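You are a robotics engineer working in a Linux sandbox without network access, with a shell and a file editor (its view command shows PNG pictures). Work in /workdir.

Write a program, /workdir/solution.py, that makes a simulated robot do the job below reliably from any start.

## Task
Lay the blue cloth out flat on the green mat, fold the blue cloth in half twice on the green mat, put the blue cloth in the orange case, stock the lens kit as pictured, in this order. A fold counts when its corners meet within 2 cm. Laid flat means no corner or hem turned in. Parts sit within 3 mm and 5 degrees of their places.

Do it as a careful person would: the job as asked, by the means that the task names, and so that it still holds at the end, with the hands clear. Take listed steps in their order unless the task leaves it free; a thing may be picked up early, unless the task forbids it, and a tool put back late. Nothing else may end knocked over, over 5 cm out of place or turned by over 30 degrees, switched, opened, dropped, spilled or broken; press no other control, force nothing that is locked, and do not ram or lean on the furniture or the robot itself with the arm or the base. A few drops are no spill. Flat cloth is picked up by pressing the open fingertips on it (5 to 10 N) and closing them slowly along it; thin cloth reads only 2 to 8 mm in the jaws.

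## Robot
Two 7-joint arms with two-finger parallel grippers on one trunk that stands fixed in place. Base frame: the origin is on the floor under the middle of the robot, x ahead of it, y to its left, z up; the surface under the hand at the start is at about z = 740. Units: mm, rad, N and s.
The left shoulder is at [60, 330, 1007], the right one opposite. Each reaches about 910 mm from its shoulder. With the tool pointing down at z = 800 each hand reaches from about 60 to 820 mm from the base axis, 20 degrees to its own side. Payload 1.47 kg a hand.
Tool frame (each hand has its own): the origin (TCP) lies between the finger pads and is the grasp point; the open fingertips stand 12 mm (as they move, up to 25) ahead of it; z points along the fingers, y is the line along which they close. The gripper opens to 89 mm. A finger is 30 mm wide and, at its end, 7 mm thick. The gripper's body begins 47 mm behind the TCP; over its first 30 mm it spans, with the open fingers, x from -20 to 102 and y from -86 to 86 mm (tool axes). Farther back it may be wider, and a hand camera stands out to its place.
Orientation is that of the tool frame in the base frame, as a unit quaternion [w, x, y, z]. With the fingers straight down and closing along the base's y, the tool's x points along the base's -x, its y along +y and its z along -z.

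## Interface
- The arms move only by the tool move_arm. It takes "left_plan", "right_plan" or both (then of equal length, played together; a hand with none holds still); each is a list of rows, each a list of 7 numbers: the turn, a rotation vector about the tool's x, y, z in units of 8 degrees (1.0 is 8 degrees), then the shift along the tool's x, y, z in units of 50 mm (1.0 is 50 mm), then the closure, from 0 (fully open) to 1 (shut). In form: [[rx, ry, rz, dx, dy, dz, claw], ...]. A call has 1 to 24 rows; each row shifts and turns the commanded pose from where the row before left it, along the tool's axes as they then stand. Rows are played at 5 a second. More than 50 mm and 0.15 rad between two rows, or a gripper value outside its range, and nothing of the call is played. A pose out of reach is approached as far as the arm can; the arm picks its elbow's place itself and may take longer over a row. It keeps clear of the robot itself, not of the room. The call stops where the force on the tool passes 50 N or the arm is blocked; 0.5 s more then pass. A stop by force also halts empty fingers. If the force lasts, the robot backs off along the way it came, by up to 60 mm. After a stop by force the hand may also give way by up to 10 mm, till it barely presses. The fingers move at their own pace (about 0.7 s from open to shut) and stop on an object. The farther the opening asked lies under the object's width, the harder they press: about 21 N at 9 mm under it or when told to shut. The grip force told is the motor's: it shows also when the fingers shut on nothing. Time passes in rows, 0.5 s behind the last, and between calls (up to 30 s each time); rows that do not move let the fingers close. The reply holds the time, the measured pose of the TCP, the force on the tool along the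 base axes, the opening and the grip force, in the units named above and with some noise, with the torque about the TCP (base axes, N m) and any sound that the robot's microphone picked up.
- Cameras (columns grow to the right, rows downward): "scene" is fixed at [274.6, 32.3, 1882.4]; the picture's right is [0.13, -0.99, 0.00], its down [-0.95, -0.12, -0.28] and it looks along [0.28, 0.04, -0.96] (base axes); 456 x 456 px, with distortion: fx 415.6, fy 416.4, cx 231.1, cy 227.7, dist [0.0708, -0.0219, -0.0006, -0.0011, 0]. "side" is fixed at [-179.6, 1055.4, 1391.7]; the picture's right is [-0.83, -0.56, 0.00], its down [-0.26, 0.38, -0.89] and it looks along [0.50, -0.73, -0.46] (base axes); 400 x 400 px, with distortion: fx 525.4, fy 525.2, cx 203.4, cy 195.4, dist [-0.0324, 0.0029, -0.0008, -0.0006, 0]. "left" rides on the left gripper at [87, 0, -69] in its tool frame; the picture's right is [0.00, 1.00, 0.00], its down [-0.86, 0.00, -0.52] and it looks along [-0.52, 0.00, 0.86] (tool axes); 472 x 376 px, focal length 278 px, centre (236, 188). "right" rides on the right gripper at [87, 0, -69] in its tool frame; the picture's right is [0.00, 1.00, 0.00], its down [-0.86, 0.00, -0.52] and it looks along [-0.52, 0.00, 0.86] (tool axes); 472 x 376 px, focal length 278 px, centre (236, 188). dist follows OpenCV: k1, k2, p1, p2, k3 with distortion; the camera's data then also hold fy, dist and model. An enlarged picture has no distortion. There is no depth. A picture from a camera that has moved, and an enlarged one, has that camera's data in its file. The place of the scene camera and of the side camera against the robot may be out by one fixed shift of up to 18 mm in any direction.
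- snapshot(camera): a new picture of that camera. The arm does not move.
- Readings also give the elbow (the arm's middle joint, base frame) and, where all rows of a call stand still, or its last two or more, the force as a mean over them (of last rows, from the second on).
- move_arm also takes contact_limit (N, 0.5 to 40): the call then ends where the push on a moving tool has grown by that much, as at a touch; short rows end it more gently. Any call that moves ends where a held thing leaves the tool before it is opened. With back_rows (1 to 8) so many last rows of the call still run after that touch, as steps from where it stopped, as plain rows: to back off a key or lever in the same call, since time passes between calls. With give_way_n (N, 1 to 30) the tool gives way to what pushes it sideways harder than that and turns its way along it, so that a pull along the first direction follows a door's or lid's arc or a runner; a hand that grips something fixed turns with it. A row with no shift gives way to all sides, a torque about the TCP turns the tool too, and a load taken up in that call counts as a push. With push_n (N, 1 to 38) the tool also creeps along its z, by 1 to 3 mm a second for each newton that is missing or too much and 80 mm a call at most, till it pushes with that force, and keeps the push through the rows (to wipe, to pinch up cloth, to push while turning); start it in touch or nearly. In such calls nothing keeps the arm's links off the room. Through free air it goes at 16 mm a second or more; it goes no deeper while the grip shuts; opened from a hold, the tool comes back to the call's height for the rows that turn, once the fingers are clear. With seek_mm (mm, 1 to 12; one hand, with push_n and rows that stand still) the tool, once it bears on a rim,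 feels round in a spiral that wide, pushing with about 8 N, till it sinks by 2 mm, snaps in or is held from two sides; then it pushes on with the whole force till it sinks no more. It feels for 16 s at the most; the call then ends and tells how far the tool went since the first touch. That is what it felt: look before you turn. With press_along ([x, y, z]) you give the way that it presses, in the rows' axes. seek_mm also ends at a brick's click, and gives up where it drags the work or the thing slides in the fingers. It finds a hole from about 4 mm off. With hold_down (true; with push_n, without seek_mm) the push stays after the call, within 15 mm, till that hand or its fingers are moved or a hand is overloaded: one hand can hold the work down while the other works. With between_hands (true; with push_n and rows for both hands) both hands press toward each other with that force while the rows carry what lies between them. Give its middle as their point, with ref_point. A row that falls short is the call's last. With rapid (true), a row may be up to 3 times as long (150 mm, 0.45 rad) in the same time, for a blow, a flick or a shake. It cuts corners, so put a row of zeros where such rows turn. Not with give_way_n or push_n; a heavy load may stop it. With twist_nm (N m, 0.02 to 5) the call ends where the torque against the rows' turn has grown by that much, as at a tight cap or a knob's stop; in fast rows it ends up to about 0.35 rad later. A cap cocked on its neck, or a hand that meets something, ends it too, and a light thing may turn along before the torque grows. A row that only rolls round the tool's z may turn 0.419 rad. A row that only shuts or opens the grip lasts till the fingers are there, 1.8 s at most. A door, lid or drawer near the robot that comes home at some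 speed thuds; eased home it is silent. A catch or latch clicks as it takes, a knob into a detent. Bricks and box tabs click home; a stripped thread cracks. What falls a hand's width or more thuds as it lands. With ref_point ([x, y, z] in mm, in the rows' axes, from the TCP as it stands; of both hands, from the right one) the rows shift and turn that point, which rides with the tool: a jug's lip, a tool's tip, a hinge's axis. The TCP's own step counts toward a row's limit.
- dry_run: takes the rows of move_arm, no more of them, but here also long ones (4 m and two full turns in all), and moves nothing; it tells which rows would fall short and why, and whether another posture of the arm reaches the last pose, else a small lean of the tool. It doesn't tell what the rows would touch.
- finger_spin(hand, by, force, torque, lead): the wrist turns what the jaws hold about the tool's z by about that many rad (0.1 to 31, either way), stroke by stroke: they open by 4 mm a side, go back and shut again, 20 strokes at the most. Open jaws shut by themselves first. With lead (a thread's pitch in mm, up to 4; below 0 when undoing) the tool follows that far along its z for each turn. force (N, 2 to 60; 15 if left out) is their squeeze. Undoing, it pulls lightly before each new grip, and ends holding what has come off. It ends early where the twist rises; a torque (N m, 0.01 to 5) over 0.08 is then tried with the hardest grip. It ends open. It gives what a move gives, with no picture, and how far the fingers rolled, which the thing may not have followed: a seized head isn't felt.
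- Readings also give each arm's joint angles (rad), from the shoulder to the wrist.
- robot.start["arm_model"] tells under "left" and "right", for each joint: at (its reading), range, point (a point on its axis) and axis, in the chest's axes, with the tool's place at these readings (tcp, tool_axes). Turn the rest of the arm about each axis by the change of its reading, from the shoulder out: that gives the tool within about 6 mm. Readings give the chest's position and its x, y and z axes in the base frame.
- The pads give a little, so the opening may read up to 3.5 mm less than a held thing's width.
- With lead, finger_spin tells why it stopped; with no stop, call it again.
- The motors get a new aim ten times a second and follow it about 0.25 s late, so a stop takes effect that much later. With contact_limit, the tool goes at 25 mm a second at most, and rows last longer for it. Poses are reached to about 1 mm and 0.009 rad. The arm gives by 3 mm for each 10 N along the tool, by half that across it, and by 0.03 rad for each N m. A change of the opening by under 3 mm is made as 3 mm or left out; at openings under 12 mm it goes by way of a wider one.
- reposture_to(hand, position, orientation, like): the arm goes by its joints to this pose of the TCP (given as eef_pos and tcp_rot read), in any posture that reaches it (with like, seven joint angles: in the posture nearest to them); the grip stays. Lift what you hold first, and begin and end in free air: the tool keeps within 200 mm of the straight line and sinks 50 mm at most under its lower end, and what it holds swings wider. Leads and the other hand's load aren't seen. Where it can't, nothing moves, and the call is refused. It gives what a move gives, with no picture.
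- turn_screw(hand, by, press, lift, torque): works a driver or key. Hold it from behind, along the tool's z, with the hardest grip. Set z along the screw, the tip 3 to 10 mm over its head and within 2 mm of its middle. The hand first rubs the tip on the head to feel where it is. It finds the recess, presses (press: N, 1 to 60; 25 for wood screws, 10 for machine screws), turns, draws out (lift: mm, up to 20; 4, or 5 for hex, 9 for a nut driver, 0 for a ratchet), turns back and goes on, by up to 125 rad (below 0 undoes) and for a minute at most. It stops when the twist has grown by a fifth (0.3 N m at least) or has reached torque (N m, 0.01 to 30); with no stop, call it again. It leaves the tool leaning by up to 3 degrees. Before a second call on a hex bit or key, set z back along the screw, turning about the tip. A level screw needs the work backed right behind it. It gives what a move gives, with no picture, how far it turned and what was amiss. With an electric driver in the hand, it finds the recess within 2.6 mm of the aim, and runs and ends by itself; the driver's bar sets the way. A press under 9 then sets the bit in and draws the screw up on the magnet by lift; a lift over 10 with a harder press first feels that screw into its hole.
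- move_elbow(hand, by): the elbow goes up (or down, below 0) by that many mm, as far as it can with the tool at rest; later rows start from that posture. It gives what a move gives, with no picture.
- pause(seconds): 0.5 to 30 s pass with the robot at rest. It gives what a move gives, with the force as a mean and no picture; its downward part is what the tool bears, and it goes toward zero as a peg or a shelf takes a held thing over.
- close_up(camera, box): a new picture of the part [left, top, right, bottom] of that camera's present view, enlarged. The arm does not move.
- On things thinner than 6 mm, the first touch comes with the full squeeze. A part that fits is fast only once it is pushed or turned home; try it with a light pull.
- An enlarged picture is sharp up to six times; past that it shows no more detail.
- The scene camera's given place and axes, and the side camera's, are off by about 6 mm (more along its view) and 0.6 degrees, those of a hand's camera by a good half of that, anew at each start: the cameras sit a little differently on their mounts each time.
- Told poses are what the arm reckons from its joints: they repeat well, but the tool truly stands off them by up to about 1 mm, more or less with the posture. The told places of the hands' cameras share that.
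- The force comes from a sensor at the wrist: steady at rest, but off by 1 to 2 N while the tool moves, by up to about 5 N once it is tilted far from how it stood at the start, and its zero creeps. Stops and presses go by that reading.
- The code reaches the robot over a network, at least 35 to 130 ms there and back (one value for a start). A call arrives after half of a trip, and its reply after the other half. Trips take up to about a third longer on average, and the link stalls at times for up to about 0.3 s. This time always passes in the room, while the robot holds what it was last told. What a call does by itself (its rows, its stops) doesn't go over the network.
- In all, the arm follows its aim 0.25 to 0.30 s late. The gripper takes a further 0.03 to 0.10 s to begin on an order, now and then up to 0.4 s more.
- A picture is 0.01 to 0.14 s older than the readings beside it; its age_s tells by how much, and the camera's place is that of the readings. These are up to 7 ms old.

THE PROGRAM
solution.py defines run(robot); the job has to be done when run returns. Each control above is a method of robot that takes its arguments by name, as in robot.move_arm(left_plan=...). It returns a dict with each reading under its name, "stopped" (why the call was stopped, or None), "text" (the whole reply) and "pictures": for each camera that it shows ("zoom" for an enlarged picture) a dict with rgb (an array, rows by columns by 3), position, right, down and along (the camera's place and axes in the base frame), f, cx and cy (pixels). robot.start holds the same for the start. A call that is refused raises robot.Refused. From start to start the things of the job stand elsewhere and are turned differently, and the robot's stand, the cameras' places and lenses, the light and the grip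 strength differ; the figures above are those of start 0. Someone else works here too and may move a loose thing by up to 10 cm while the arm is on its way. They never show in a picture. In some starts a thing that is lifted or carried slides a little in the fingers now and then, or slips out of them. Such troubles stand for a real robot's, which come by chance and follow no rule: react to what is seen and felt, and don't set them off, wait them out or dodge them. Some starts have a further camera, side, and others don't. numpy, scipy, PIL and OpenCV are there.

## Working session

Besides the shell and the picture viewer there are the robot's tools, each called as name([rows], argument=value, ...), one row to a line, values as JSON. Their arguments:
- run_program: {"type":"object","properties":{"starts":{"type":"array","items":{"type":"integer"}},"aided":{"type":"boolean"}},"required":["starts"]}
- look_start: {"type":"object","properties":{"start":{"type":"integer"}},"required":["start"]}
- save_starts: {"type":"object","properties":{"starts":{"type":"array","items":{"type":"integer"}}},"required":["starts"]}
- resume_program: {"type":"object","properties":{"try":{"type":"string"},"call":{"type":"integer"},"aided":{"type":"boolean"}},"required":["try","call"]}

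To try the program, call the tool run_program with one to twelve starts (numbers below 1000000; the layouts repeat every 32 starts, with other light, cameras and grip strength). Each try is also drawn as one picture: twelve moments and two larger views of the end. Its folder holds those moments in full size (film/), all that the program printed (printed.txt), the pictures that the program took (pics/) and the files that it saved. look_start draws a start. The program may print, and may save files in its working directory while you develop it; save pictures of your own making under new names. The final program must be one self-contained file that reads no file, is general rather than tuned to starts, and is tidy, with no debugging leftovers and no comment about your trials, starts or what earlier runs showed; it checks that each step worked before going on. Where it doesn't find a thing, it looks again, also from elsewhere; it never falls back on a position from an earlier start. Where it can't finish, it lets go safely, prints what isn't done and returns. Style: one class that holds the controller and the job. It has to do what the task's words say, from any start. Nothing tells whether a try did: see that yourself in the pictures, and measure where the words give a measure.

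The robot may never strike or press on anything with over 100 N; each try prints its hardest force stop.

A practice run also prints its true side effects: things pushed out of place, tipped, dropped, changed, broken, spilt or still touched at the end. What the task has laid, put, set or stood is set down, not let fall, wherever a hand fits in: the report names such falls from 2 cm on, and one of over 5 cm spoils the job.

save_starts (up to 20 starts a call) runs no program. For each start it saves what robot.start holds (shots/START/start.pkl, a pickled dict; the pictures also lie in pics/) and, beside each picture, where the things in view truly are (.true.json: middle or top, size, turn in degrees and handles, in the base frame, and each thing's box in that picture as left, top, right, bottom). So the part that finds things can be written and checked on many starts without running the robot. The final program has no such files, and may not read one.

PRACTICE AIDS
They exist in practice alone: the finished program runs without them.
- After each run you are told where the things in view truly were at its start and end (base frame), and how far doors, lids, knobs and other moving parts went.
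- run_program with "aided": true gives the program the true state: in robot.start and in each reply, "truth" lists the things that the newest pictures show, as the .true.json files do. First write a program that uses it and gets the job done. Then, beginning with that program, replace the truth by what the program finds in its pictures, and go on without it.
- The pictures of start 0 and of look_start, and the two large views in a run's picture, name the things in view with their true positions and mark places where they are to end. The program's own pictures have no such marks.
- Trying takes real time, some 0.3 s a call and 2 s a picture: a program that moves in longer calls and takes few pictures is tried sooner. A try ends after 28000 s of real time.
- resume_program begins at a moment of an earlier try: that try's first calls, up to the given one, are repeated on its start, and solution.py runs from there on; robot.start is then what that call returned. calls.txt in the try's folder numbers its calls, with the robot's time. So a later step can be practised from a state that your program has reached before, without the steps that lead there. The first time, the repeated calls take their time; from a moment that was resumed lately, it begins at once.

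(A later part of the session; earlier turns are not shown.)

View /workdir/view/a.png

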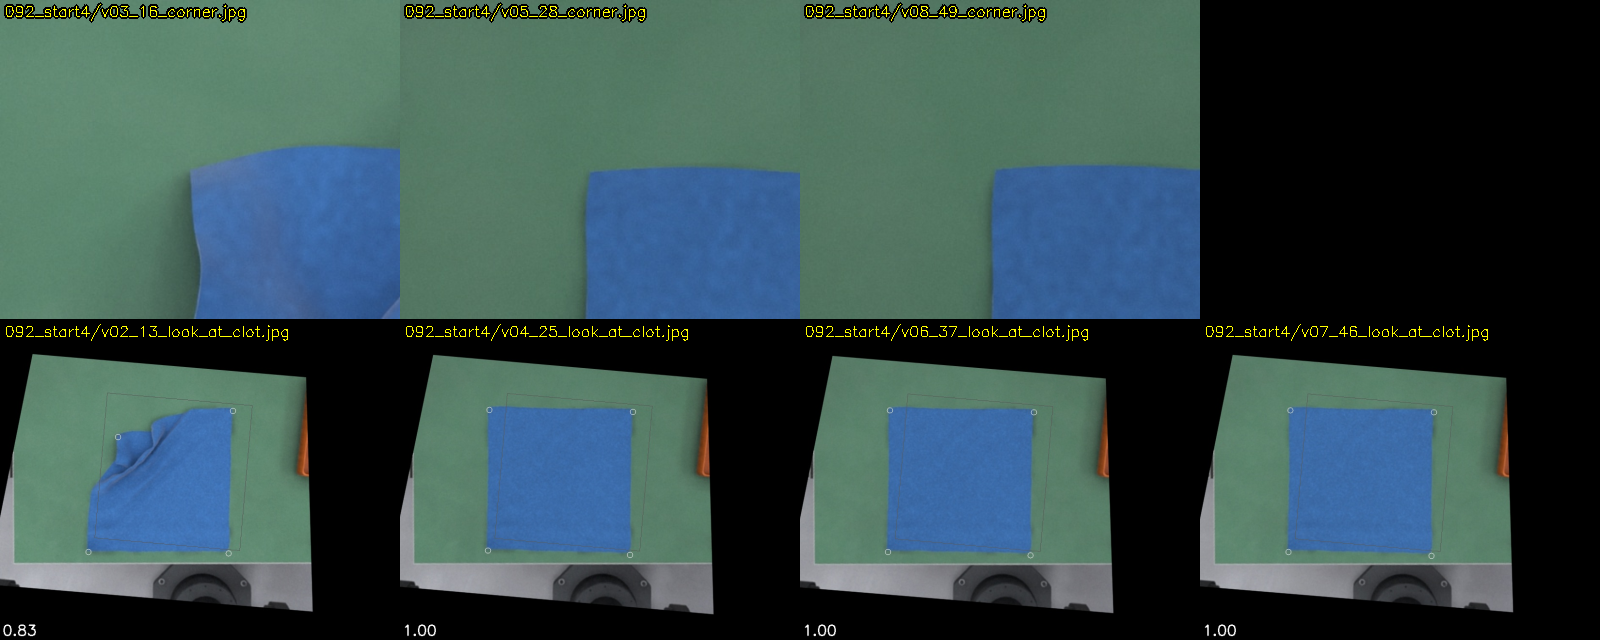

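```bash
cd /workdir; ls; wc -l src/*.py tools/*.py; cat src/a_head.py src/b_cloth.py
```

```text
exp.py
pics
runs
shots
solution.py
src
src_077
src_089
start0
tools
view
   318 src/a_head.py
   171 src/b_cloth.py
   126 src/c_kit.py
   152 src/e_job.py
   157 src/f_look.py
   169 src/g_parts.py
   270 src/h_cloth.py
   180 src/i_fold.py
   111 tools/base.py
     7 tools/cm.py
    11 tools/data.py
   108 tools/dev.py
    44 tools/exp_book_edge.py
    37 tools/exp_collect.py
    27 tools/exp_drop.py
    21 tools/exp_edgegrab.py
    17 tools/exp_fold1_edge.py
    15 tools/exp_fold1_over.py
    23 tools/exp_fold2_drape.py
    20 tools/exp_kit.py
    28 tools/exp_tab.py
    20 tools/kin.py
    27 tools/layouts.py
    63 tools/lib.py
    13 tools/maps.py
    19 tools/mont.py
   168 tools/old_lib.py
    53 tools/t_bundle.py
     8 tools/t_c.py
     8 tools/t_case.py
    33 tools/t_col.py
    27 tools/t_finger.py
    18 tools/t_flat.py
    22 tools/t_hole.py
    16 tools/t_kit.py
    25 tools/t_plan.py
    13 tools/t_r.py
    15 tools/t_regrip.py
    25 tools/t_room.py
    20 tools/t_slide.py
    10 tools/t_work.py
    17 tools/vis.py
  2632 total
"""Lay the cloth flat, fold it twice, put it in the case and stock the lens kit.

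Lengths are in mm and angles in degrees, in the robot's base frame. A hand's pose is the array
[x, y, z, yaw, tilt, roll]: yaw is the bearing of the tool's x axis (the camera's side), tilt leans
the fingers toward that side, and roll leans them to the left of it.
"""
from dataclasses import dataclass

import cv2
import numpy as np
from scipy.interpolate import CubicHermiteSpline
from scipy.ndimage import gaussian_filter1d, map_coordinates
from scipy.optimize import least_squares
from scipy.spatial import KDTree
from scipy.spatial.transform import Rotation

HANDS = ("left", "right")
SIDE = {"left": 1, "right": -1}
SHOULDER = {"left": np.array([60.0, 330.0, 1007.0]), "right": np.array([60.0, -330.0, 1007.0])}
CAMERA_IN_TOOL = np.array([87.0, 0.0, -69.0])
CAMERA_AXES = Rotation.from_euler("ZX", [90, -31.2], degrees=True).as_matrix()
FULL_OPENING = 89.0
TABLE = 740.0
CLOTH_SIDE = 300.0
HEM_LENGTH = 293.0
TRAIL = 114.0
NEAR, FAR = -1, 1


class Trouble(Exception):
    """A step did not work out."""


# ---------------------------------------------------------------------------------- geometry

def unit(v):
    return np.asarray(v, float) / np.linalg.norm(v)


def heading(angle):
    return np.array([np.cos(np.radians(angle)), np.sin(np.radians(angle))])


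def bearing(v):
    return float(np.degrees(np.arctan2(v[1], v[0])))


def nearest(angle, target, period=360.0):
    """The angle that is equivalent to `angle` and nearest to `target`."""
    return target + (angle - target + period / 2) % period - period / 2


def perp(v):
    return np.array([-v[1], v[0]])


def dist(a, b):
    return float(np.linalg.norm(np.asarray(a)[:2] - np.asarray(b)[:2]))


def gaps(points, others):
    """The distance from each point to the nearest of the others."""
    return KDTree(others).query(points)[0]


def grid(middle, spans, steps):
    axes = [m + np.arange(-span, span + step / 2, step) for m, span, step in zip(middle, spans, steps)]
    return np.stack(np.meshgrid(*axes), -1).reshape(-1, len(axes))


def border(polygon, count):
    """That many points along each side of a polygon."""
    return np.concatenate([np.linspace(a, b, count, endpoint=False) for a, b in zip(polygon, np.roll(polygon, -1, 0))])


@dataclass
class Frame:
    """A place on the table with a direction."""
    centre: np.ndarray
    angle: float

    @property
    def ahead(self):
        return heading(self.angle)

    @property
    def left(self):
        return heading(self.angle + 90)

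    def at(self, ahead, left):
        return self.centre + np.multiply.outer(ahead, self.ahead) + np.multiply.outer(left, self.left)

    def local(self, points):
        return (np.asarray(points, float)[..., :2] - self.centre) @ np.column_stack([self.ahead, self.left])

    def corners(self, ahead, left):
        return np.array([self.at(i * ahead, j * left) for i, j in ((-1, -1), (1, -1), (1, 1), (-1, 1))])

    def outside(self, points, ahead, left):
        """How far points lie outside a rectangle round this place; below zero they lie inside."""
        beyond = np.abs(self.local(points)) - [ahead, left]
        return np.linalg.norm(np.maximum(beyond, 0), axis=-1) + np.minimum(beyond.max(-1), 0)


def trailing(start, goal):
    """The places through which a hitch takes what trails behind it from one place to another without a skid."""
    tails = [place.at(-TRAIL, 0) for place in (start, goal)]
    track = CubicHermiteSpline([0, 1], tails, [0.8 * dist(*tails) * place.ahead for place in (start, goal)])
    places = [start]
    for share in np.linspace(0, 1, 400):
        angle = nearest(bearing(track(share, 1)), places[-1].angle)
        place = Frame(track(share) + TRAIL * heading(angle), angle)
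        if dist(place.centre, places[-1].centre) > 11 or share == 1:
            places.append(place)
    return places


def azimuth(hand, point):
    return bearing(np.asarray(point)[:2] - SHOULDER[hand][:2])


def tool_axes(yaw, tilt, roll=0.0):
    return Rotation.from_euler("ZXY", [yaw, roll, -tilt], degrees=True).as_matrix() * [1, -1, -1]


def tool_angles(axes):
    yaw, roll, pitch = Rotation.from_matrix(axes * [1, -1, -1]).as_euler("ZXY", degrees=True)
    return yaw, -pitch, roll


def tip_in_tool(tilt):
    """Where the shut fingertips pinch: a leaning finger stands on its heel."""
    return np.array([-12.0 * np.clip(tilt / 8.0, -1, 1), 0.0, 25.0])


def tip_pose(point, height, yaw, tilt=0.0, roll=0.0):
    """The pose that puts the shut fingertips `height` above a point of the table."""
    tip = np.array([point[0], point[1], TABLE + height])
    return np.array([*(tip - tool_axes(yaw, tilt, roll) @ tip_in_tool(tilt)), yaw, tilt, roll])


def grip_pose(point, height, yaw, tilt):
    """The pose that puts the middle of the pads `height` above a point of the table."""
    return np.array([*([point[0], point[1], TABLE + height] - 13.0 * tool_axes(yaw, tilt)[:, 2]), yaw, tilt, 0.0])


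def rolled_pose(point, height, facing, lean, turn):
    """The pose for shut fingertips that lean toward `facing` and are rolled about themselves by `turn`."""
    axes = tool_axes(facing, lean) @ Rotation.from_euler("z", -turn, degrees=True).as_matrix()
    return np.array([*([point[0], point[1], TABLE + height] - 25.0 * axes[:, 2]), *tool_angles(axes)])


def lifted(pose, height):
    return pose + [0, 0, height, 0, 0, 0]


def tip_of(pose):
    return pose[:3] + tool_axes(*pose[3:]) @ tip_in_tool(pose[4])


def camera_pose(point, height, yaw, tilt):
    """The pose that puts the hand's camera `height` above a point of the table."""
    eye = np.array([point[0], point[1], TABLE + height])
    return np.array([*(eye - tool_axes(yaw, tilt) @ CAMERA_IN_TOOL), yaw, tilt, 0.0])


def reach_margin(hand, pose):
    """How much farther the arm could stretch at this pose."""
    z = tool_axes(*pose[3:])[:, 2]
    flange = pose[:3] - 247.0 * z - SHOULDER[hand]
    along = flange @ z
    return 649.0 - np.hypot(np.linalg.norm(flange - along * z) - 76.0, along)


def within_reach(hand, pose):
    """A pose with the same fingertips, leant away from the shoulder if the reach asks for it."""
    tip, outward = tip_of(pose), heading(azimuth(hand, pose) - pose[3])
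    for _ in range(14):
        if reach_margin(hand, pose) > 10:
            break
        pose = tip_pose(tip, tip[2] - TABLE, pose[3], *(pose[4:] + 2 * outward))
    return pose


# ---------------------------------------------------------------------------------- pictures

class View:
    """A picture with its camera.

    `mount` is the camera's true shift and turn from its told place, in its own axes, and `green`
    is the colour in which it sees the mat.
    """

    def __init__(self, picture, mount=np.zeros(6), green=np.full(3, 128.0)):
        self.rgb, self.green = picture["rgb"], green
        axes = Rotation.from_matrix(np.column_stack([picture["right"], picture["down"], picture["along"]]))
        self.eye = picture["position"] + axes.apply(mount[:3])
        self.axes = (axes * Rotation.from_rotvec(mount[3:], degrees=True)).as_matrix()
        self.focal = float(picture["f"])
        self.centre = np.array([picture["cx"], picture["cy"]], float) - 0.5

    def project(self, points):
        local = (np.asarray(points, float) - self.eye) @ self.axes
        return local[..., :2] / np.maximum(local[..., 2:], 1.0) * self.focal + self.centre

    def on_level(self, pixels, z):
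        """Where the rays through these pixels meet the level z."""
        flat = (np.asarray(pixels, float) - self.centre) / self.focal
        rays = np.concatenate([flat, np.ones_like(flat[..., :1])], -1) @ self.axes.T
        return self.eye[:2] + rays[..., :2] * (z - self.eye[2]) / np.minimum(rays[..., 2:], -1e-3)

    def shows(self, pixels):
        return ((pixels >= 1) & (pixels <= np.array(self.rgb.shape[1::-1]) - 2)).all(-1)

    def plan(self, middle, half, z=TABLE + 1, step=1.0):
        """The picture redrawn as a map of the level z."""
        origin = np.round(np.asarray(middle)[:2] - half)
        xs, ys = (o + np.arange(0, 2 * h, step) for o, h in zip(origin, np.broadcast_to(half, 2)))
        x, y = np.meshgrid(xs, ys)
        pixels = self.project(np.stack([x, y, np.full_like(x, z)], -1)).astype(np.float32)
        rgb = cv2.remap(self.rgb, pixels[..., 0], pixels[..., 1], cv2.INTER_LINEAR)
        return Plan(rgb, self.shows(pixels), origin, step, self.green)

    def likeliest(self, outlines):
        """The index of the outline whose strokes have most contrast across them."""
        middles, normals = crossings(self.project(outlines))
        light = np.log(cv2.GaussianBlur(self.rgb.astype(np.float32), (0, 0), 0.8) + 8)
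        contrast = np.abs(sample(light, middles + 3 * normals) - sample(light, middles - 3 * normals)).mean(-1)
        return np.argmax(np.minimum(contrast, 0.7).mean(1))

    def fit(self, outline, guess, spread, reaches):
        """Adjust the parameters of an outline till its strokes lie on edges of the picture.

        Returns the parameters and the share of the strokes in view that found an edge.
        """
        image, found = cv2.GaussianBlur(self.rgb.astype(np.float32), (0, 0), 0.8), np.array(guess, float)
        for reach in reaches:
            middles, normals = crossings(self.project(outline(found)))
            offsets = np.arange(-reach, reach + 0.1, 0.125)
            probes = middles[:, None] + offsets[:, None] * normals[:, None]
            change = np.linalg.norm(sample(image, probes + normals[:, None]) - sample(image, probes - normals[:, None]), axis=2)
            best = np.argmax(gaussian_filter1d(change, 3, axis=1) * (1 - 0.3 * (offsets / reach) ** 2), 1)
            edges, seen = middles + offsets[best, None] * normals, self.shows(middles)
            weights = seen * np.clip(change.max(1) / 12 - 0.3, 0, 1)

            def misses(parameters):
                return ((self.project(outline(parameters)).mean(1) - edges) * normals).sum(1)

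            found = least_squares(lambda parameters: np.r_[weights * misses(parameters) / (reach / 5), (parameters - guess) / spread],
                                  found, loss="cauchy", x_scale=spread).x
        return found, ((np.abs(misses(found)) < reach / 2) & (weights > 0.2)).sum() / max(seen.sum(), 1)


def sample(image, pixels):
    """The picture's values at pixels of any shape."""
    layers = np.moveaxis(np.atleast_3d(image), -1, 0)
    return np.stack([map_coordinates(layer, [pixels[..., 1], pixels[..., 0]], order=1, mode="nearest") for layer in layers], -1)


def strokes(points):
    return np.stack([points[:-1], points[1:]], 1)


def crossings(ends):
    """The middles of strokes in a picture, and the directions across them."""
    normals = (ends[..., 1, :] - ends[..., 0, :]) @ [[0, 1], [-1, 0]]
    return ends.mean(-2), normals / np.linalg.norm(normals, axis=-1, keepdims=True)


def circle(centre, z, radius, count=48):
    rim = np.asarray(centre)[:2] + radius * heading(np.linspace(0, 360, count + 1)).T
    return np.column_stack([rim, np.full(count + 1, z)])


@dataclass
class Plan:
    """A map of a level: columns run along x and rows along y."""
    rgb: np.ndarray
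    seen: np.ndarray
    origin: np.ndarray
    step: float
    green: np.ndarray

    def match(self, *colours):
        """How well each pixel has one of these colours, from 0 to 1."""
        r, g, b = np.moveaxis(np.log((cv2.GaussianBlur(self.rgb.astype(np.float32), (0, 0), 0.7) + 4) / (self.green + 4)), -1, 0)
        tones = np.stack([r - g, b - g, (r + g + b) / 3], -1)
        miss = np.min([np.linalg.norm((tones - tone) / leeway, axis=-1) for tone, leeway in colours], 0)
        return (np.clip(3.2 - 2 * miss, 0, 1) * self.seen).astype(np.float32)

    def mean_round(self, layer, outer, inner=-1.0):
        """The mean of a layer over a disc or a ring round each pixel."""
        span = np.arange(-int(outer / self.step), int(outer / self.step) + 1) * self.step
        radius = np.hypot(*np.meshgrid(span, span))
        kernel = ((radius <= outer) & (radius > inner)).astype(np.float32)
        return cv2.filter2D(layer, -1, kernel / kernel.sum())

    def patches(self, mask, least):
        """The connected patches of a mask that cover at least that area, largest first."""
        count, labels, stats, _ = cv2.connectedComponentsWithStats(mask.astype(np.uint8))
        return [labels == label for label in 1 + np.argsort(-stats[1:, 4]) if stats[label, 4] * self.step ** 2 >= least]

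    def points(self, mask):
        return self.world(np.argwhere(mask)[:, ::-1])

    def inside(self, polygon):
        corners = np.round(self.pixels(polygon)).astype(np.int32)
        return cv2.fillPoly(np.zeros(self.seen.shape, np.uint8), [corners], 1) > 0

    def world(self, pixels):
        return self.origin + self.step * np.asarray(pixels, float)

    def pixels(self, points):
        return (np.asarray(points, float)[..., :2] - self.origin) / self.step

    def sample(self, layer, points):
        at = np.round(self.pixels(points)).astype(int)
        return layer[np.clip(at[..., 1], 0, layer.shape[0] - 1), np.clip(at[..., 0], 0, layer.shape[1] - 1)]


# ---------------------------------------------------------------------------------- the cloth

@dataclass
class Corner:
    """A sharp turn of the cloth's outline, with the two straight runs that leave it."""
    point: np.ndarray
    edges: np.ndarray
    lengths: np.ndarray
    angle: float
    blunt: float
    clean: float

    @property
    def inward(self):
        return unit(self.edges.sum(0))

    @property
    def doubt(self):
        """Near zero for a true corner that lies flat and free."""
        return (max(abs(self.angle - 92) - 4, 0) / 12 + max(self.blunt - 2.5, 0) / 2
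                + max(55 - self.lengths.min(), 0) / 25 + max(65 - self.clean, 0) / 25)


class Cloth:
    """The blue cloth as it shows on a map of the table."""

    def __init__(self, plan):
        self.plan = plan
        r, g, b = np.moveaxis(cv2.GaussianBlur(plan.rgb.astype(np.float32), (0, 0), 0.8 / plan.step) + 2, -1, 0)
        blueness = (b - g) / (b + g)
        blue = (blueness > 0.07) & ((b - r) / (b + r) > 0.15) & plan.seen
        count, labels, stats, _ = cv2.connectedComponentsWithStats(blue.astype(np.uint8))
        if count < 2 or stats[1:, 4].max() * plan.step ** 2 < 1500:
            raise Trouble("the cloth is not in view")
        body = (labels == 1 + np.argmax(stats[1:, 4])).astype(np.uint8)
        contour = max(cv2.findContours(body, cv2.RETR_EXTERNAL, cv2.CHAIN_APPROX_NONE)[0], key=len)
        self.mask = cv2.drawContours(np.zeros_like(body), [contour], -1, 1, -1)
        self.area = float(self.mask.sum()) * plan.step ** 2
        self.centre = plan.world(np.argwhere(self.mask).mean(0)[::-1])
        self.cut_off = bool((cv2.dilate(self.mask, np.ones((5, 5), np.uint8), borderValue=0).astype(bool)
                             & ~np.pad(plan.seen[1:-1, 1:-1], 1)).any())
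        self.outline = self._resample(plan.world(contour[:, 0]))
        self.creases = self._creases(np.log(b), np.log(r))
        self.corners = sorted(self._corners(), key=lambda corner: corner.doubt)

    @staticmethod
    def _resample(points):
        """The outline anticlockwise, one point to the millimetre."""
        points = gaussian_filter1d(points, 1.0, axis=0, mode="wrap")
        if cv2.contourArea(points.astype(np.float32), True) < 0:
            points = points[::-1]
        closed = np.vstack([points, points[:1]])
        run = np.r_[0, np.cumsum(np.linalg.norm(np.diff(closed, axis=0), axis=1))]
        return np.column_stack([np.interp(np.arange(run[-1]), run, closed[:, i]) for i in (0, 1)])

    def _creases(self, *channels):
        """Where shading or a hem shows that the cloth is not one smooth layer."""
        step = self.plan.step
        inner = (cv2.distanceTransform(self.mask, cv2.DIST_L2, 3) * step > 3.5).astype(np.float32)

        def blur(layer, sigma):
            weight = cv2.GaussianBlur(inner, (0, 0), sigma / step)
            return cv2.GaussianBlur(layer * inner, (0, 0), sigma / step) / np.maximum(weight, 1e-3)

        blue, red = channels
        shade = np.abs(blur(blue, 1.8) - blur(blue, 9.0)) / 0.055
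        sheen = np.abs(blur(red - blue, 1.8) - blur(red - blue, 9.0)) / 0.09
        return (np.maximum(shade, sheen) > 1) & (inner > 0)

    def _straight_run(self, index, way):
        """The line along which the outline leaves a point, and how far it keeps to it."""
        points = self.outline[(index + way * np.arange(330)) % len(self.outline)]
        length = 22
        while True:
            part = points[4:length]
            middle = part.mean(0)
            along = np.linalg.svd(part - middle, full_matrices=False)[2][0]
            along *= np.sign(along @ (part[-1] - part[0]))
            ahead = points[length:length + 6]
            if len(ahead) < 6 or np.abs((ahead - middle) @ perp(along)).max() > 2.0 + length / 100:
                return middle, along, length
            length += 4

    def _corners(self):
        line, span = self.outline, 12
        back, ahead = np.roll(line, span, 0) - line, np.roll(line, -span, 0) - line
        turn = np.degrees(np.arctan2(ahead[:, 0] * back[:, 1] - ahead[:, 1] * back[:, 0], (back * ahead).sum(1))) % 360
        sharpest = np.min([np.roll(turn, k) for k in range(-span, span + 1)], 0)
        creases = self.plan.world(np.argwhere(self.creases)[:, ::-1])
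        for index in np.flatnonzero((turn == sharpest) & (turn < 135)):
            (p, a, length_a), (q, b, length_b) = self._straight_run(index, 1), self._straight_run(index, -1)
            angle = np.degrees(np.arccos(np.clip(a @ b, -1, 1)))
            if not 30 < angle < 150:
                continue
            point = p + a * np.linalg.solve(np.column_stack([a, -b]), q - p)[0]
            radii = np.sort(np.linalg.norm(creases - point, axis=1))
            enough = int(25 / self.plan.step ** 2)
            clean = radii[enough] if len(radii) > enough else CLOTH_SIDE
            blunt = np.linalg.norm(line - point, axis=1).min()
            if blunt > 8:
                point = line[index]
            yield Corner(point, np.array([a, b]), np.array([length_a, length_b], float), angle, blunt, clean)

    def along_outline(self, point, length=0):
        """The outline's point at that distance round from `point`, and the inward normal there."""
        line = self.outline
        index = np.argmin(np.linalg.norm(line - point, axis=1)) + int(length)
        return line[index % len(line)], perp(unit(line[(index + 12) % len(line)] - line[(index - 12) % len(line)]))

    def inner_points(self):
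        """Points all over the cloth, how far each lies inside its outline, and how far from a crease."""
        points = self.plan.points(self.mask)[::7]
        smooth = 1 - cv2.morphologyEx(self.creases.astype(np.uint8), cv2.MORPH_OPEN, np.ones((2, 2)))
        return points, *(self.plan.sample(cv2.distanceTransform(mask, cv2.DIST_L2, 5), points) * self.plan.step
                         for mask in (self.mask, smooth))

    def box(self):
        """The corners, anticlockwise, of the smallest rectangle round the cloth."""
        corners = cv2.boxPoints(cv2.minAreaRect(self.outline.astype(np.float32))).astype(float)
        return corners if cv2.contourArea(corners.astype(np.float32), True) > 0 else corners[::-1]

    def frame(self, angle):
        """The middle of the cloth's box, facing along the side that is nearest to that angle."""
        box = self.box()
        return Frame(box.mean(0), nearest(bearing(box[1] - box[0]), angle, 90))

    def farthest(self, direction):
        return self.outline[np.argmax(self.outline @ direction)]

    def edge(self, frame, axis, sign, across):
        """Where the outline crosses an axis of a frame on one side, that far off the axis."""
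        local = frame.local(self.outline)
        reach = sign * local[np.abs(local[:, 1 - axis] - across) < 14, axis]
        if len(reach) < 10:
            raise Trouble("the cloth does not lie where it did")
        return sign * float(np.median(reach[reach > reach.max() - 10]))

    def side_corners(self, square, side):
        """For each hand, the corner at its end of the near or the far side."""
        return {hand: self.farthest(side * square.ahead + left * square.left) for hand, left in SIDE.items()}

    def flat_corners(self, angle):
        """Where the four corners of the spread cloth lie, and where they belong in the flat square that fits it best."""
        half, rough = HEM_LENGTH / 2, self.frame(angle)
        x, y, angle = least_squares(lambda place: Frame(place[:2], place[2]).outside(self.outline[::6], half, half),
                                    [*rough.centre, rough.angle], loss="cauchy", f_scale=2).x
        square = Frame(np.array([x, y]), angle).corners(half, half)
        return np.array([self.farthest(corner - [x, y]) for corner in square]), square

    def breadth(self, tip, outward):
        """How broad the cloth is just behind a tip: about 20 at a sharp corner, and more at one that is turned in."""
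        behind, across = Frame(tip, bearing(outward)).local(self.outline).T
        return float(np.ptp(across[behind > -8]))

    def is_spread(self):
        return self.area > 0.73 * CLOTH_SIDE ** 2

    def offers_hem(self, angle, side):
        """Whether the cloth lies open enough to show a whole straight hem along its near or far side."""
        ends = self.side_corners(self.frame(angle), side).values()
        return self.area > 0.44 * CLOTH_SIDE ** 2 and dist(*ends) > 265 and gaps(np.linspace(*ends), self.outline).max() < 18

    def is_folded(self, folds, leeway=0):
        """Whether the cloth fills the rectangle, and no more, that it has when flat or folded that often."""
        box = self.box()
        sides = np.sort([dist(box[0], box[1]), dist(box[1], box[2])])
        least, most = (((290, 290), (320, 320)), ((138, 285), (165, 315)), ((135, 135), (175, 175)))[folds]
        return (not self.cut_off and (least < sides).all() and (sides < most).all()
                and gaps(border(box, 30), self.outline).max() < (14, 20, 40)[folds] + leeway)
```

```bash
cd /workdir; cat src/e_job.py src/f_look.py
```

```text
# ---------------------------------------------------------------------------------- the job

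class Job:
    """Controls the two arms and does the job with them."""

    PARKED = {"left": np.array([400.0, 480.0, 1060.0, 20.0, 0.0, 0.0]), "right": np.array([380.0, -330.0, 1060.0, 20.0, 0.0, 0.0])}
    EASY_POSTURE = [0.0, -0.3, 0.0, 2.0, 0.0, 1.4, 0.0]
    PINCH_SPAN = 50.0
    TWO_LAYERS = 3.4
    HEM = 9.0
    TOE_LEAN = 33.0
    TOE_SPAN = 80.0
    SLANT = -16.0
    OVERHANG = 24.0
    BITE = 45.0

    def __init__(self, robot):
        self.robot = robot
        self.state = robot.start
        self.opening = {hand: FULL_OPENING for hand in HANDS}
        self.cameras, self.parts = {}, {}
        self.front = self.right_edge = self.left_edge = self.obstacles = None
        self.case = self.work = self.brink = self.cloth_place = self.spine_side = None
        self.shaking, self.goes = True, 45
        self.free_side = NEAR
        self.high, self.ending = 80, ((75, 80), (100, 50), (116, 14))
        self.chance = np.random.default_rng(0)

    # ------------------------------------------------------------------------------ moving

    def act(self, control, **arguments):
        reply = getattr(self.robot, control)(**arguments)
        if "left_eef_pos" in reply:
            self.state = reply
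        return reply

    def tell(self, text):
        print(text)

    def note(self, *things):
        pass

    def axes(self, hand):
        return Rotation.from_quat(np.roll(self.state[hand + "_tcp_rot"], -1)).as_matrix()

    def pose(self, hand):
        position, (yaw, tilt, roll) = self.state[hand + "_eef_pos"], tool_angles(self.axes(hand))
        return np.array([*position, nearest(yaw, azimuth(hand, position)), tilt, roll])

    def width(self, hand):
        return self.state[hand + "_width"]

    def row(self, hand, turn=(0, 0, 0), shift=(0, 0, 0)):
        closure = np.clip(1 - self.opening[hand] / FULL_OPENING, 0, 1)
        return [*map(float, np.divide(turn, np.radians(8))), *map(float, np.divide(shift, 50)), float(closure)]

    def play(self, rows, **options):
        """Play the hands' rows together; tell why they were stopped, if they were."""
        for first in range(0, len(next(iter(rows.values()))), 24):
            plans = {hand + "_plan": rows[hand][first:first + 24] for hand in rows}
            stopped = self.act("move_arm", **plans, **options)["stopped"]
            if stopped:
                return stopped
        return None

    def travel(self, ways, step, **options):
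        """Take the hands along straight lines through their lists of poses."""
        here = {hand: self.pose(hand) for hand in ways}
        last = {hand: (here[hand][:3], self.axes(hand)) for hand in ways}
        rows = {hand: [] for hand in ways}
        for goals in zip(*ways.values()):
            legs = {hand: goal - here[hand] for hand, goal in zip(ways, goals)}
            count = int(max(max(np.linalg.norm(leg[:3]) / step, np.linalg.norm(leg[3:]) / 7.5) for leg in legs.values())) + 1
            for hand, leg in legs.items():
                for pose in here[hand] + np.outer(np.arange(1, count + 1) / count, leg):
                    (position, axes), new_axes = last[hand], tool_axes(*pose[3:])
                    turn = Rotation.from_matrix(axes.T @ new_axes).as_rotvec()
                    rows[hand].append(self.row(hand, turn, axes.T @ (pose[:3] - position)))
                    last[hand] = pose[:3], new_axes
                here[hand] = here[hand] + leg
        return self.play(rows, **options)

    def move(self, step=45.0, within=15.0, **ways):
        """Move through free air, and make sure that the hands arrive."""
        ways = {hand: np.atleast_2d(way) for hand, way in ways.items()}
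        stopped = self.travel(ways, step)
        if stopped:
            raise Trouble(stopped)
        for hand, way in ways.items():
            if np.linalg.norm(self.pose(hand)[:3] - way[-1, :3]) > within:
                raise Trouble(f"the {hand} hand did not get to {way[-1, :3].round()}")

    def feel(self, hand, pose, force, step=10.0):
        """Move toward a pose until something pushes back; tell whether something did."""
        return self.travel({hand: [pose]}, step, contact_limit=force) is not None

    def raised(self, hand, height):
        """The hand's pose with its fingertips at least that high above the table."""
        return self.above(hand, self.pose(hand), height)

    @staticmethod
    def above(hand, pose, height):
        """A pose raised to at least that height, and leant outward if the reach asks for it."""
        return within_reach(hand, lifted(pose, max(TABLE + height - tip_of(pose)[2], 0)))

    def way_to(self, hand, pose, height=130.0):
        """Up, across and down to a pose."""
        return [self.raised(hand, height), self.above(hand, pose, height), pose]

    def set_jaws(self, **openings):
        self.opening.update(openings)
        self.play({hand: [self.row(hand)] for hand in openings})

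    def step_aside(self, hand):
        """Take a hand up and a little to its own side, as far as it gets."""
        self.travel({hand: [self.pose(hand) + [0, 40 * SIDE[hand], 40, 0, 0, 0]]}, 20)

    def wound_up(self, hand):
        """Whether the arm has worked its way into a posture in which a shoulder joint nears its end."""
        return np.abs(self.state[hand + "_joint angles"])[[0, 2]].max() > 1.8

    def park(self, *hands):
        for hand in hands:
            try:
                if dist(self.pose(hand), self.PARKED[hand]) > 20:
                    self.move(**{hand: self.way_to(hand, self.PARKED[hand])})
            except Trouble:
                self.take_easy_posture(hand)
            if self.wound_up(hand):
                self.take_easy_posture(hand)

    def take_easy_posture(self, hand):
        """Park an arm in a posture that leaves every joint room to move."""
        pose = self.PARKED[hand]
        orientation = np.roll(Rotation.from_matrix(tool_axes(*pose[3:])).as_quat(), 1)
        self.act("reposture_to", hand=hand, position=pose[:3].tolist(), orientation=orientation.tolist(),
                 like=self.EASY_POSTURE)

    @staticmethod
    def lean_for(hand, yaw, *points, height=0.0):
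        """The least tilt with which the hand reaches all these points, and the reach left over."""
        margins = {tilt: min(reach_margin(hand, tip_pose(point, height, yaw, tilt)) for point in points)
                   for tilt in (0, 10, 15, 20, 25, 30, 35, 40, -10, -15, -20)}
        tilt = next((tilt for tilt in margins if margins[tilt] >= 25), max(margins, key=margins.get))
        return tilt, margins[tilt]

    def reaching(self, hand, point, height, yaw):
        """The pose for the fingertips above a point, leaning as much as the reach asks for."""
        return tip_pose(point, height, yaw, self.lean_for(hand, yaw, point, height=height)[0])

    # ------------------------------------------------------------------------------ looking

    def calibrate(self, hand):
        """Find how a hand's camera sits and how it sees colours."""
        for x, y in ((560, 200), (520, 80), (600, 280), (500, 260)):
            self.move(**{hand: self.way_to(hand, tip_pose((x, SIDE[hand] * y), 230, 0, 45))})
            picture = self.shoot(hand)
            self.cameras[hand] = find_mount(picture), find_green(picture)
            if all(found is not None for found in self.cameras[hand]):
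                return self.park(hand)
        raise Trouble(f"the {hand} camera does not show the fingers and the mat")

    def shoot(self, hand, box=None):
        """A picture from a hand's camera, or a part of it enlarged, once the arm has come to rest."""
        self.act("pause", seconds=0.5)
        if box is None:
            return self.act("snapshot", camera=hand)["pictures"][hand]
        return self.act("close_up", camera=hand, box=[int(v) for v in box])["pictures"]["zoom"]

    def picture(self, hand, box=None):
        return View(self.shoot(hand, box), *self.cameras[hand])

    def zoom(self, hand, point, height):
        """An enlarged picture of a point that high above the table."""
        lens = self.robot.start["pictures"][hand]
        half, size = np.array([75, 60]), np.array(lens["rgb"].shape[1::-1])
        ray = (([*point, TABLE + height] - self.pose(hand)[:3]) @ self.axes(hand) - CAMERA_IN_TOOL) @ CAMERA_AXES
        middle = np.clip(size / 2 + lens["f"] * ray[:2] / ray[2], half, size - half)
        return self.picture(hand, [*(middle - half), *(middle + half)])

    def look_down(self, hand, point, height, yaw):
        """A picture of the table round a point, from above it or from as near as the arm gets."""
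        self.opening[hand] = FULL_OPENING
        if self.wound_up(hand):
            self.park(hand)
        back = unit(SHOULDER[hand][:2] - point)
        for retreat in range(0, 400, 20):
            pose = camera_pose(point + retreat * back, height, yaw, 19 + np.degrees(np.arctan2(retreat, height)))
            if reach_margin(hand, pose) > 25:
                break
        self.move(within=80, **{hand: self.way_to(hand, pose)})
        return self.picture(hand, [84, 0, 388, 242])

    def look_from(self, hand, eye, height, point):
        """A picture of a point of the table, with the hand's camera that high above `eye`."""
        self.opening[hand] = FULL_OPENING
        tilt = 22 + np.degrees(np.arctan2(dist(eye, point), height))
        self.move(**{hand: self.way_to(hand, camera_pose(eye, height, bearing(point - eye), tilt))})
        return self.picture(hand)

    def overview(self, hand, y):
        """A picture of the table's whole depth round that y."""
        self.opening[hand] = FULL_OPENING
        self.move(within=80, **{hand: self.way_to(hand, camera_pose((440, y), 560, 0, 33))})
        return self.picture(hand)

    def search(self, name, find, sure, views=()):
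        """Look over the table from one place after another till `find` is sure of a thing."""
        area = (self.front + 200, (self.right_edge + self.left_edge) / 2), (260, (self.left_edge - self.right_edge) / 2 + 80)
        finds, places = [find(view, *area) for view in views], [-230, 20, -520, -110, -370]
        while not finds or max(score for _, score in finds) < sure:
            if not places:
                raise Trouble(f"the {name} is not to be seen")
            finds.append(find(self.overview("right", places.pop(0)), *area))
        return max(finds, key=lambda found: found[1])[0]

    def search_case(self, views=()):
        self.case = self.search("case", find_case, 1.5, views)

    def search_part(self, part, views=()):
        self.parts[part] = self.search(part.name, lambda view, *area: find_part(view, part, *area), 0.98, views)

    def survey(self):
        """Find the mat, what stands on it, and the cloth."""
        views = [self.overview("left", 330)]
        self.park("left")
        views += [self.overview("right", y) for y in (-60, -400)]
        plans = [view.plan((560, 0), (320, 760), step=2) for view in views]
        plan, green = plans[0], np.any([plan.match(GREEN) > 0.5 for plan in plans], 0)
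        mat = next(iter(plan.patches(green, 100000)), None)
        if mat is None:
            raise Trouble("the mat is not to be seen")
        rows, columns = mat[mat.any(1)], mat[:, mat.any(0)]
        self.front, self.right_edge = plan.world([np.median(rows.argmax(1)), np.percentile(columns.argmax(0), 25)])
        self.left_edge = plan.world([0, len(mat) - 1 - np.percentile(columns[::-1].argmax(0), 25)])[1]
        blue = np.any([plan.match(BLUE) > 0.5 for plan in plans], 0)
        taken = cv2.morphologyEx((plan.inside(self.mat(0)) & ~green & ~blue).astype(np.uint8), cv2.MORPH_OPEN, np.ones((31, 31)))
        self.search_case(views)
        self.obstacles = np.vstack([plan.points(cv2.morphologyEx(taken, cv2.MORPH_GRADIENT, np.ones((2, 2))))[::4],
                                    border(self.case.corners(*CASE_HALF), 20)])
        for part in PARTS:
            self.search_part(part, views)
        return self.see_cloth(views[0], (600, 270), (320, 420))

    def mat(self, margin):
        """The corners of the mat's near part, moved inward by a margin."""
        x, y = (self.front + margin, self.front + 600), (self.right_edge + margin, self.left_edge - margin)
        return np.array([(x[0], y[0]), (x[1], y[0]), (x[1], y[1]), (x[0], y[1])])

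    def see_cloth(self, view, middle, half):
        plan = view.plan(middle, half)
        plan.seen &= plan.inside(self.mat(0) + [[-500, 10], [0, 10], [0, 500], [-500, 500]]) | plan.inside(self.case.corners(*CASE_HALF))
        return Cloth(plan)

    # ------------------------------------------------------------------------------ planning

    def choose_work_place(self):
        """Where on the mat the flat cloth is to lie: clear of other things, and in reach of both hands."""
        options = []
        for angle in range(-40, 1, 5):
            half = CLOTH_SIDE / 2 * np.abs(heading(angle)).sum()
            for x in self.front + half + np.array([25, 50, 75]):
                for y in np.arange(self.left_edge - half - 40, -50, -15):
                    frame = Frame(np.array([x, y]), angle)
                    room = frame.outside(self.obstacles, CLOTH_SIDE / 2, CLOTH_SIDE / 2).min() - 45
                    if room < -30:
                        break
                    lean, reach = self.lean_for("right", angle + 90, frame.at(135, -132), frame.at(-120, -132))
                    reach = min(reach, self.lean_for("left", angle + 90, frame.at(135, 132))[1], 25)
                    score = (reach - 0.1 * lean - 0.15 * abs(angle) + min(room, 0.05 * room, 3) + 0.05 * (x - half)
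                             - 0.05 * abs(y - 160) - 0.15 * max(y + 290 - self.left_edge, 0))
                    options.append((score, frame))
        if not options:
            raise Trouble("there is no room for the cloth on the mat")
        return max(options, key=lambda option: option[0])[1]

    def strip_place(self, brink):
        """The middle of the hems of the once folded cloth, which lies so that one corner overhangs the brink."""
        return Frame(brink.at(-CLOTH_SIDE / 2 * heading(self.SLANT)[1] - self.OVERHANG, 0), self.SLANT)

    def choose_brink(self):
        """The place on the table's front edge at which the cloth is folded."""
        def merit(brink):
            strip, y = self.strip_place(brink), brink.centre[1]
            room = Frame(strip.at(CLOTH_SIDE / 4, 0), strip.angle).outside(self.obstacles, CLOTH_SIDE / 4, CLOTH_SIDE / 2).min()
            return min(room, 30) - 0.1 * abs(y - 85) - 0.2 * max(self.compartment().at(-200, 0)[1] - y, 0)

        return max((Frame(np.array([self.front - 10, y]), 0) for y in np.arange(self.left_edge - 170, 20, -10)), key=merit)

    def compartment(self):
        return Frame(self.case.at(COMPARTMENT, 0), nearest(self.case.angle, -90, 90))

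    def course(self, corner):
        """The places and heights through which the fingers tow the folded cloth by a corner into the case."""
        floor = self.compartment()
        goal = Frame(floor.centre, np.clip(bearing(floor.centre - corner.at(-150, 0)), floor.angle + 40, floor.angle + 50))
        places = trailing(Frame(corner.at(-self.BITE, 0), corner.angle), Frame(goal.at(-10, 0), goal.angle))
        course = [(place, min(25 + 12 * index, self.high)) for index, place in enumerate(places)]
        return course + [(Frame(goal.at(ahead - self.BITE, 0), goal.angle), height) for ahead, height in self.ending]

    def out_of_the_way(self, points, cloth):
        """How far points lie outside the room that the cloth and the hands on it will take."""
        strip = self.strip_place(self.brink)
        course = self.course(Frame(strip.at(CLOTH_SIDE / 2, 0), strip.angle - 45))
        towed = [Frame(place.at(self.BITE - 106, 0), place.angle + 45).outside(points, 75, 75) - 33 for place, _ in course]
        return np.min([Frame(self.work.at(-170, 165), self.work.angle).outside(points, 400, 400), *towed,
                       Frame(self.brink.at(70, 175), 0).outside(points, 200, 380), gaps(points, cloth.outline) - 130], 0)
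```

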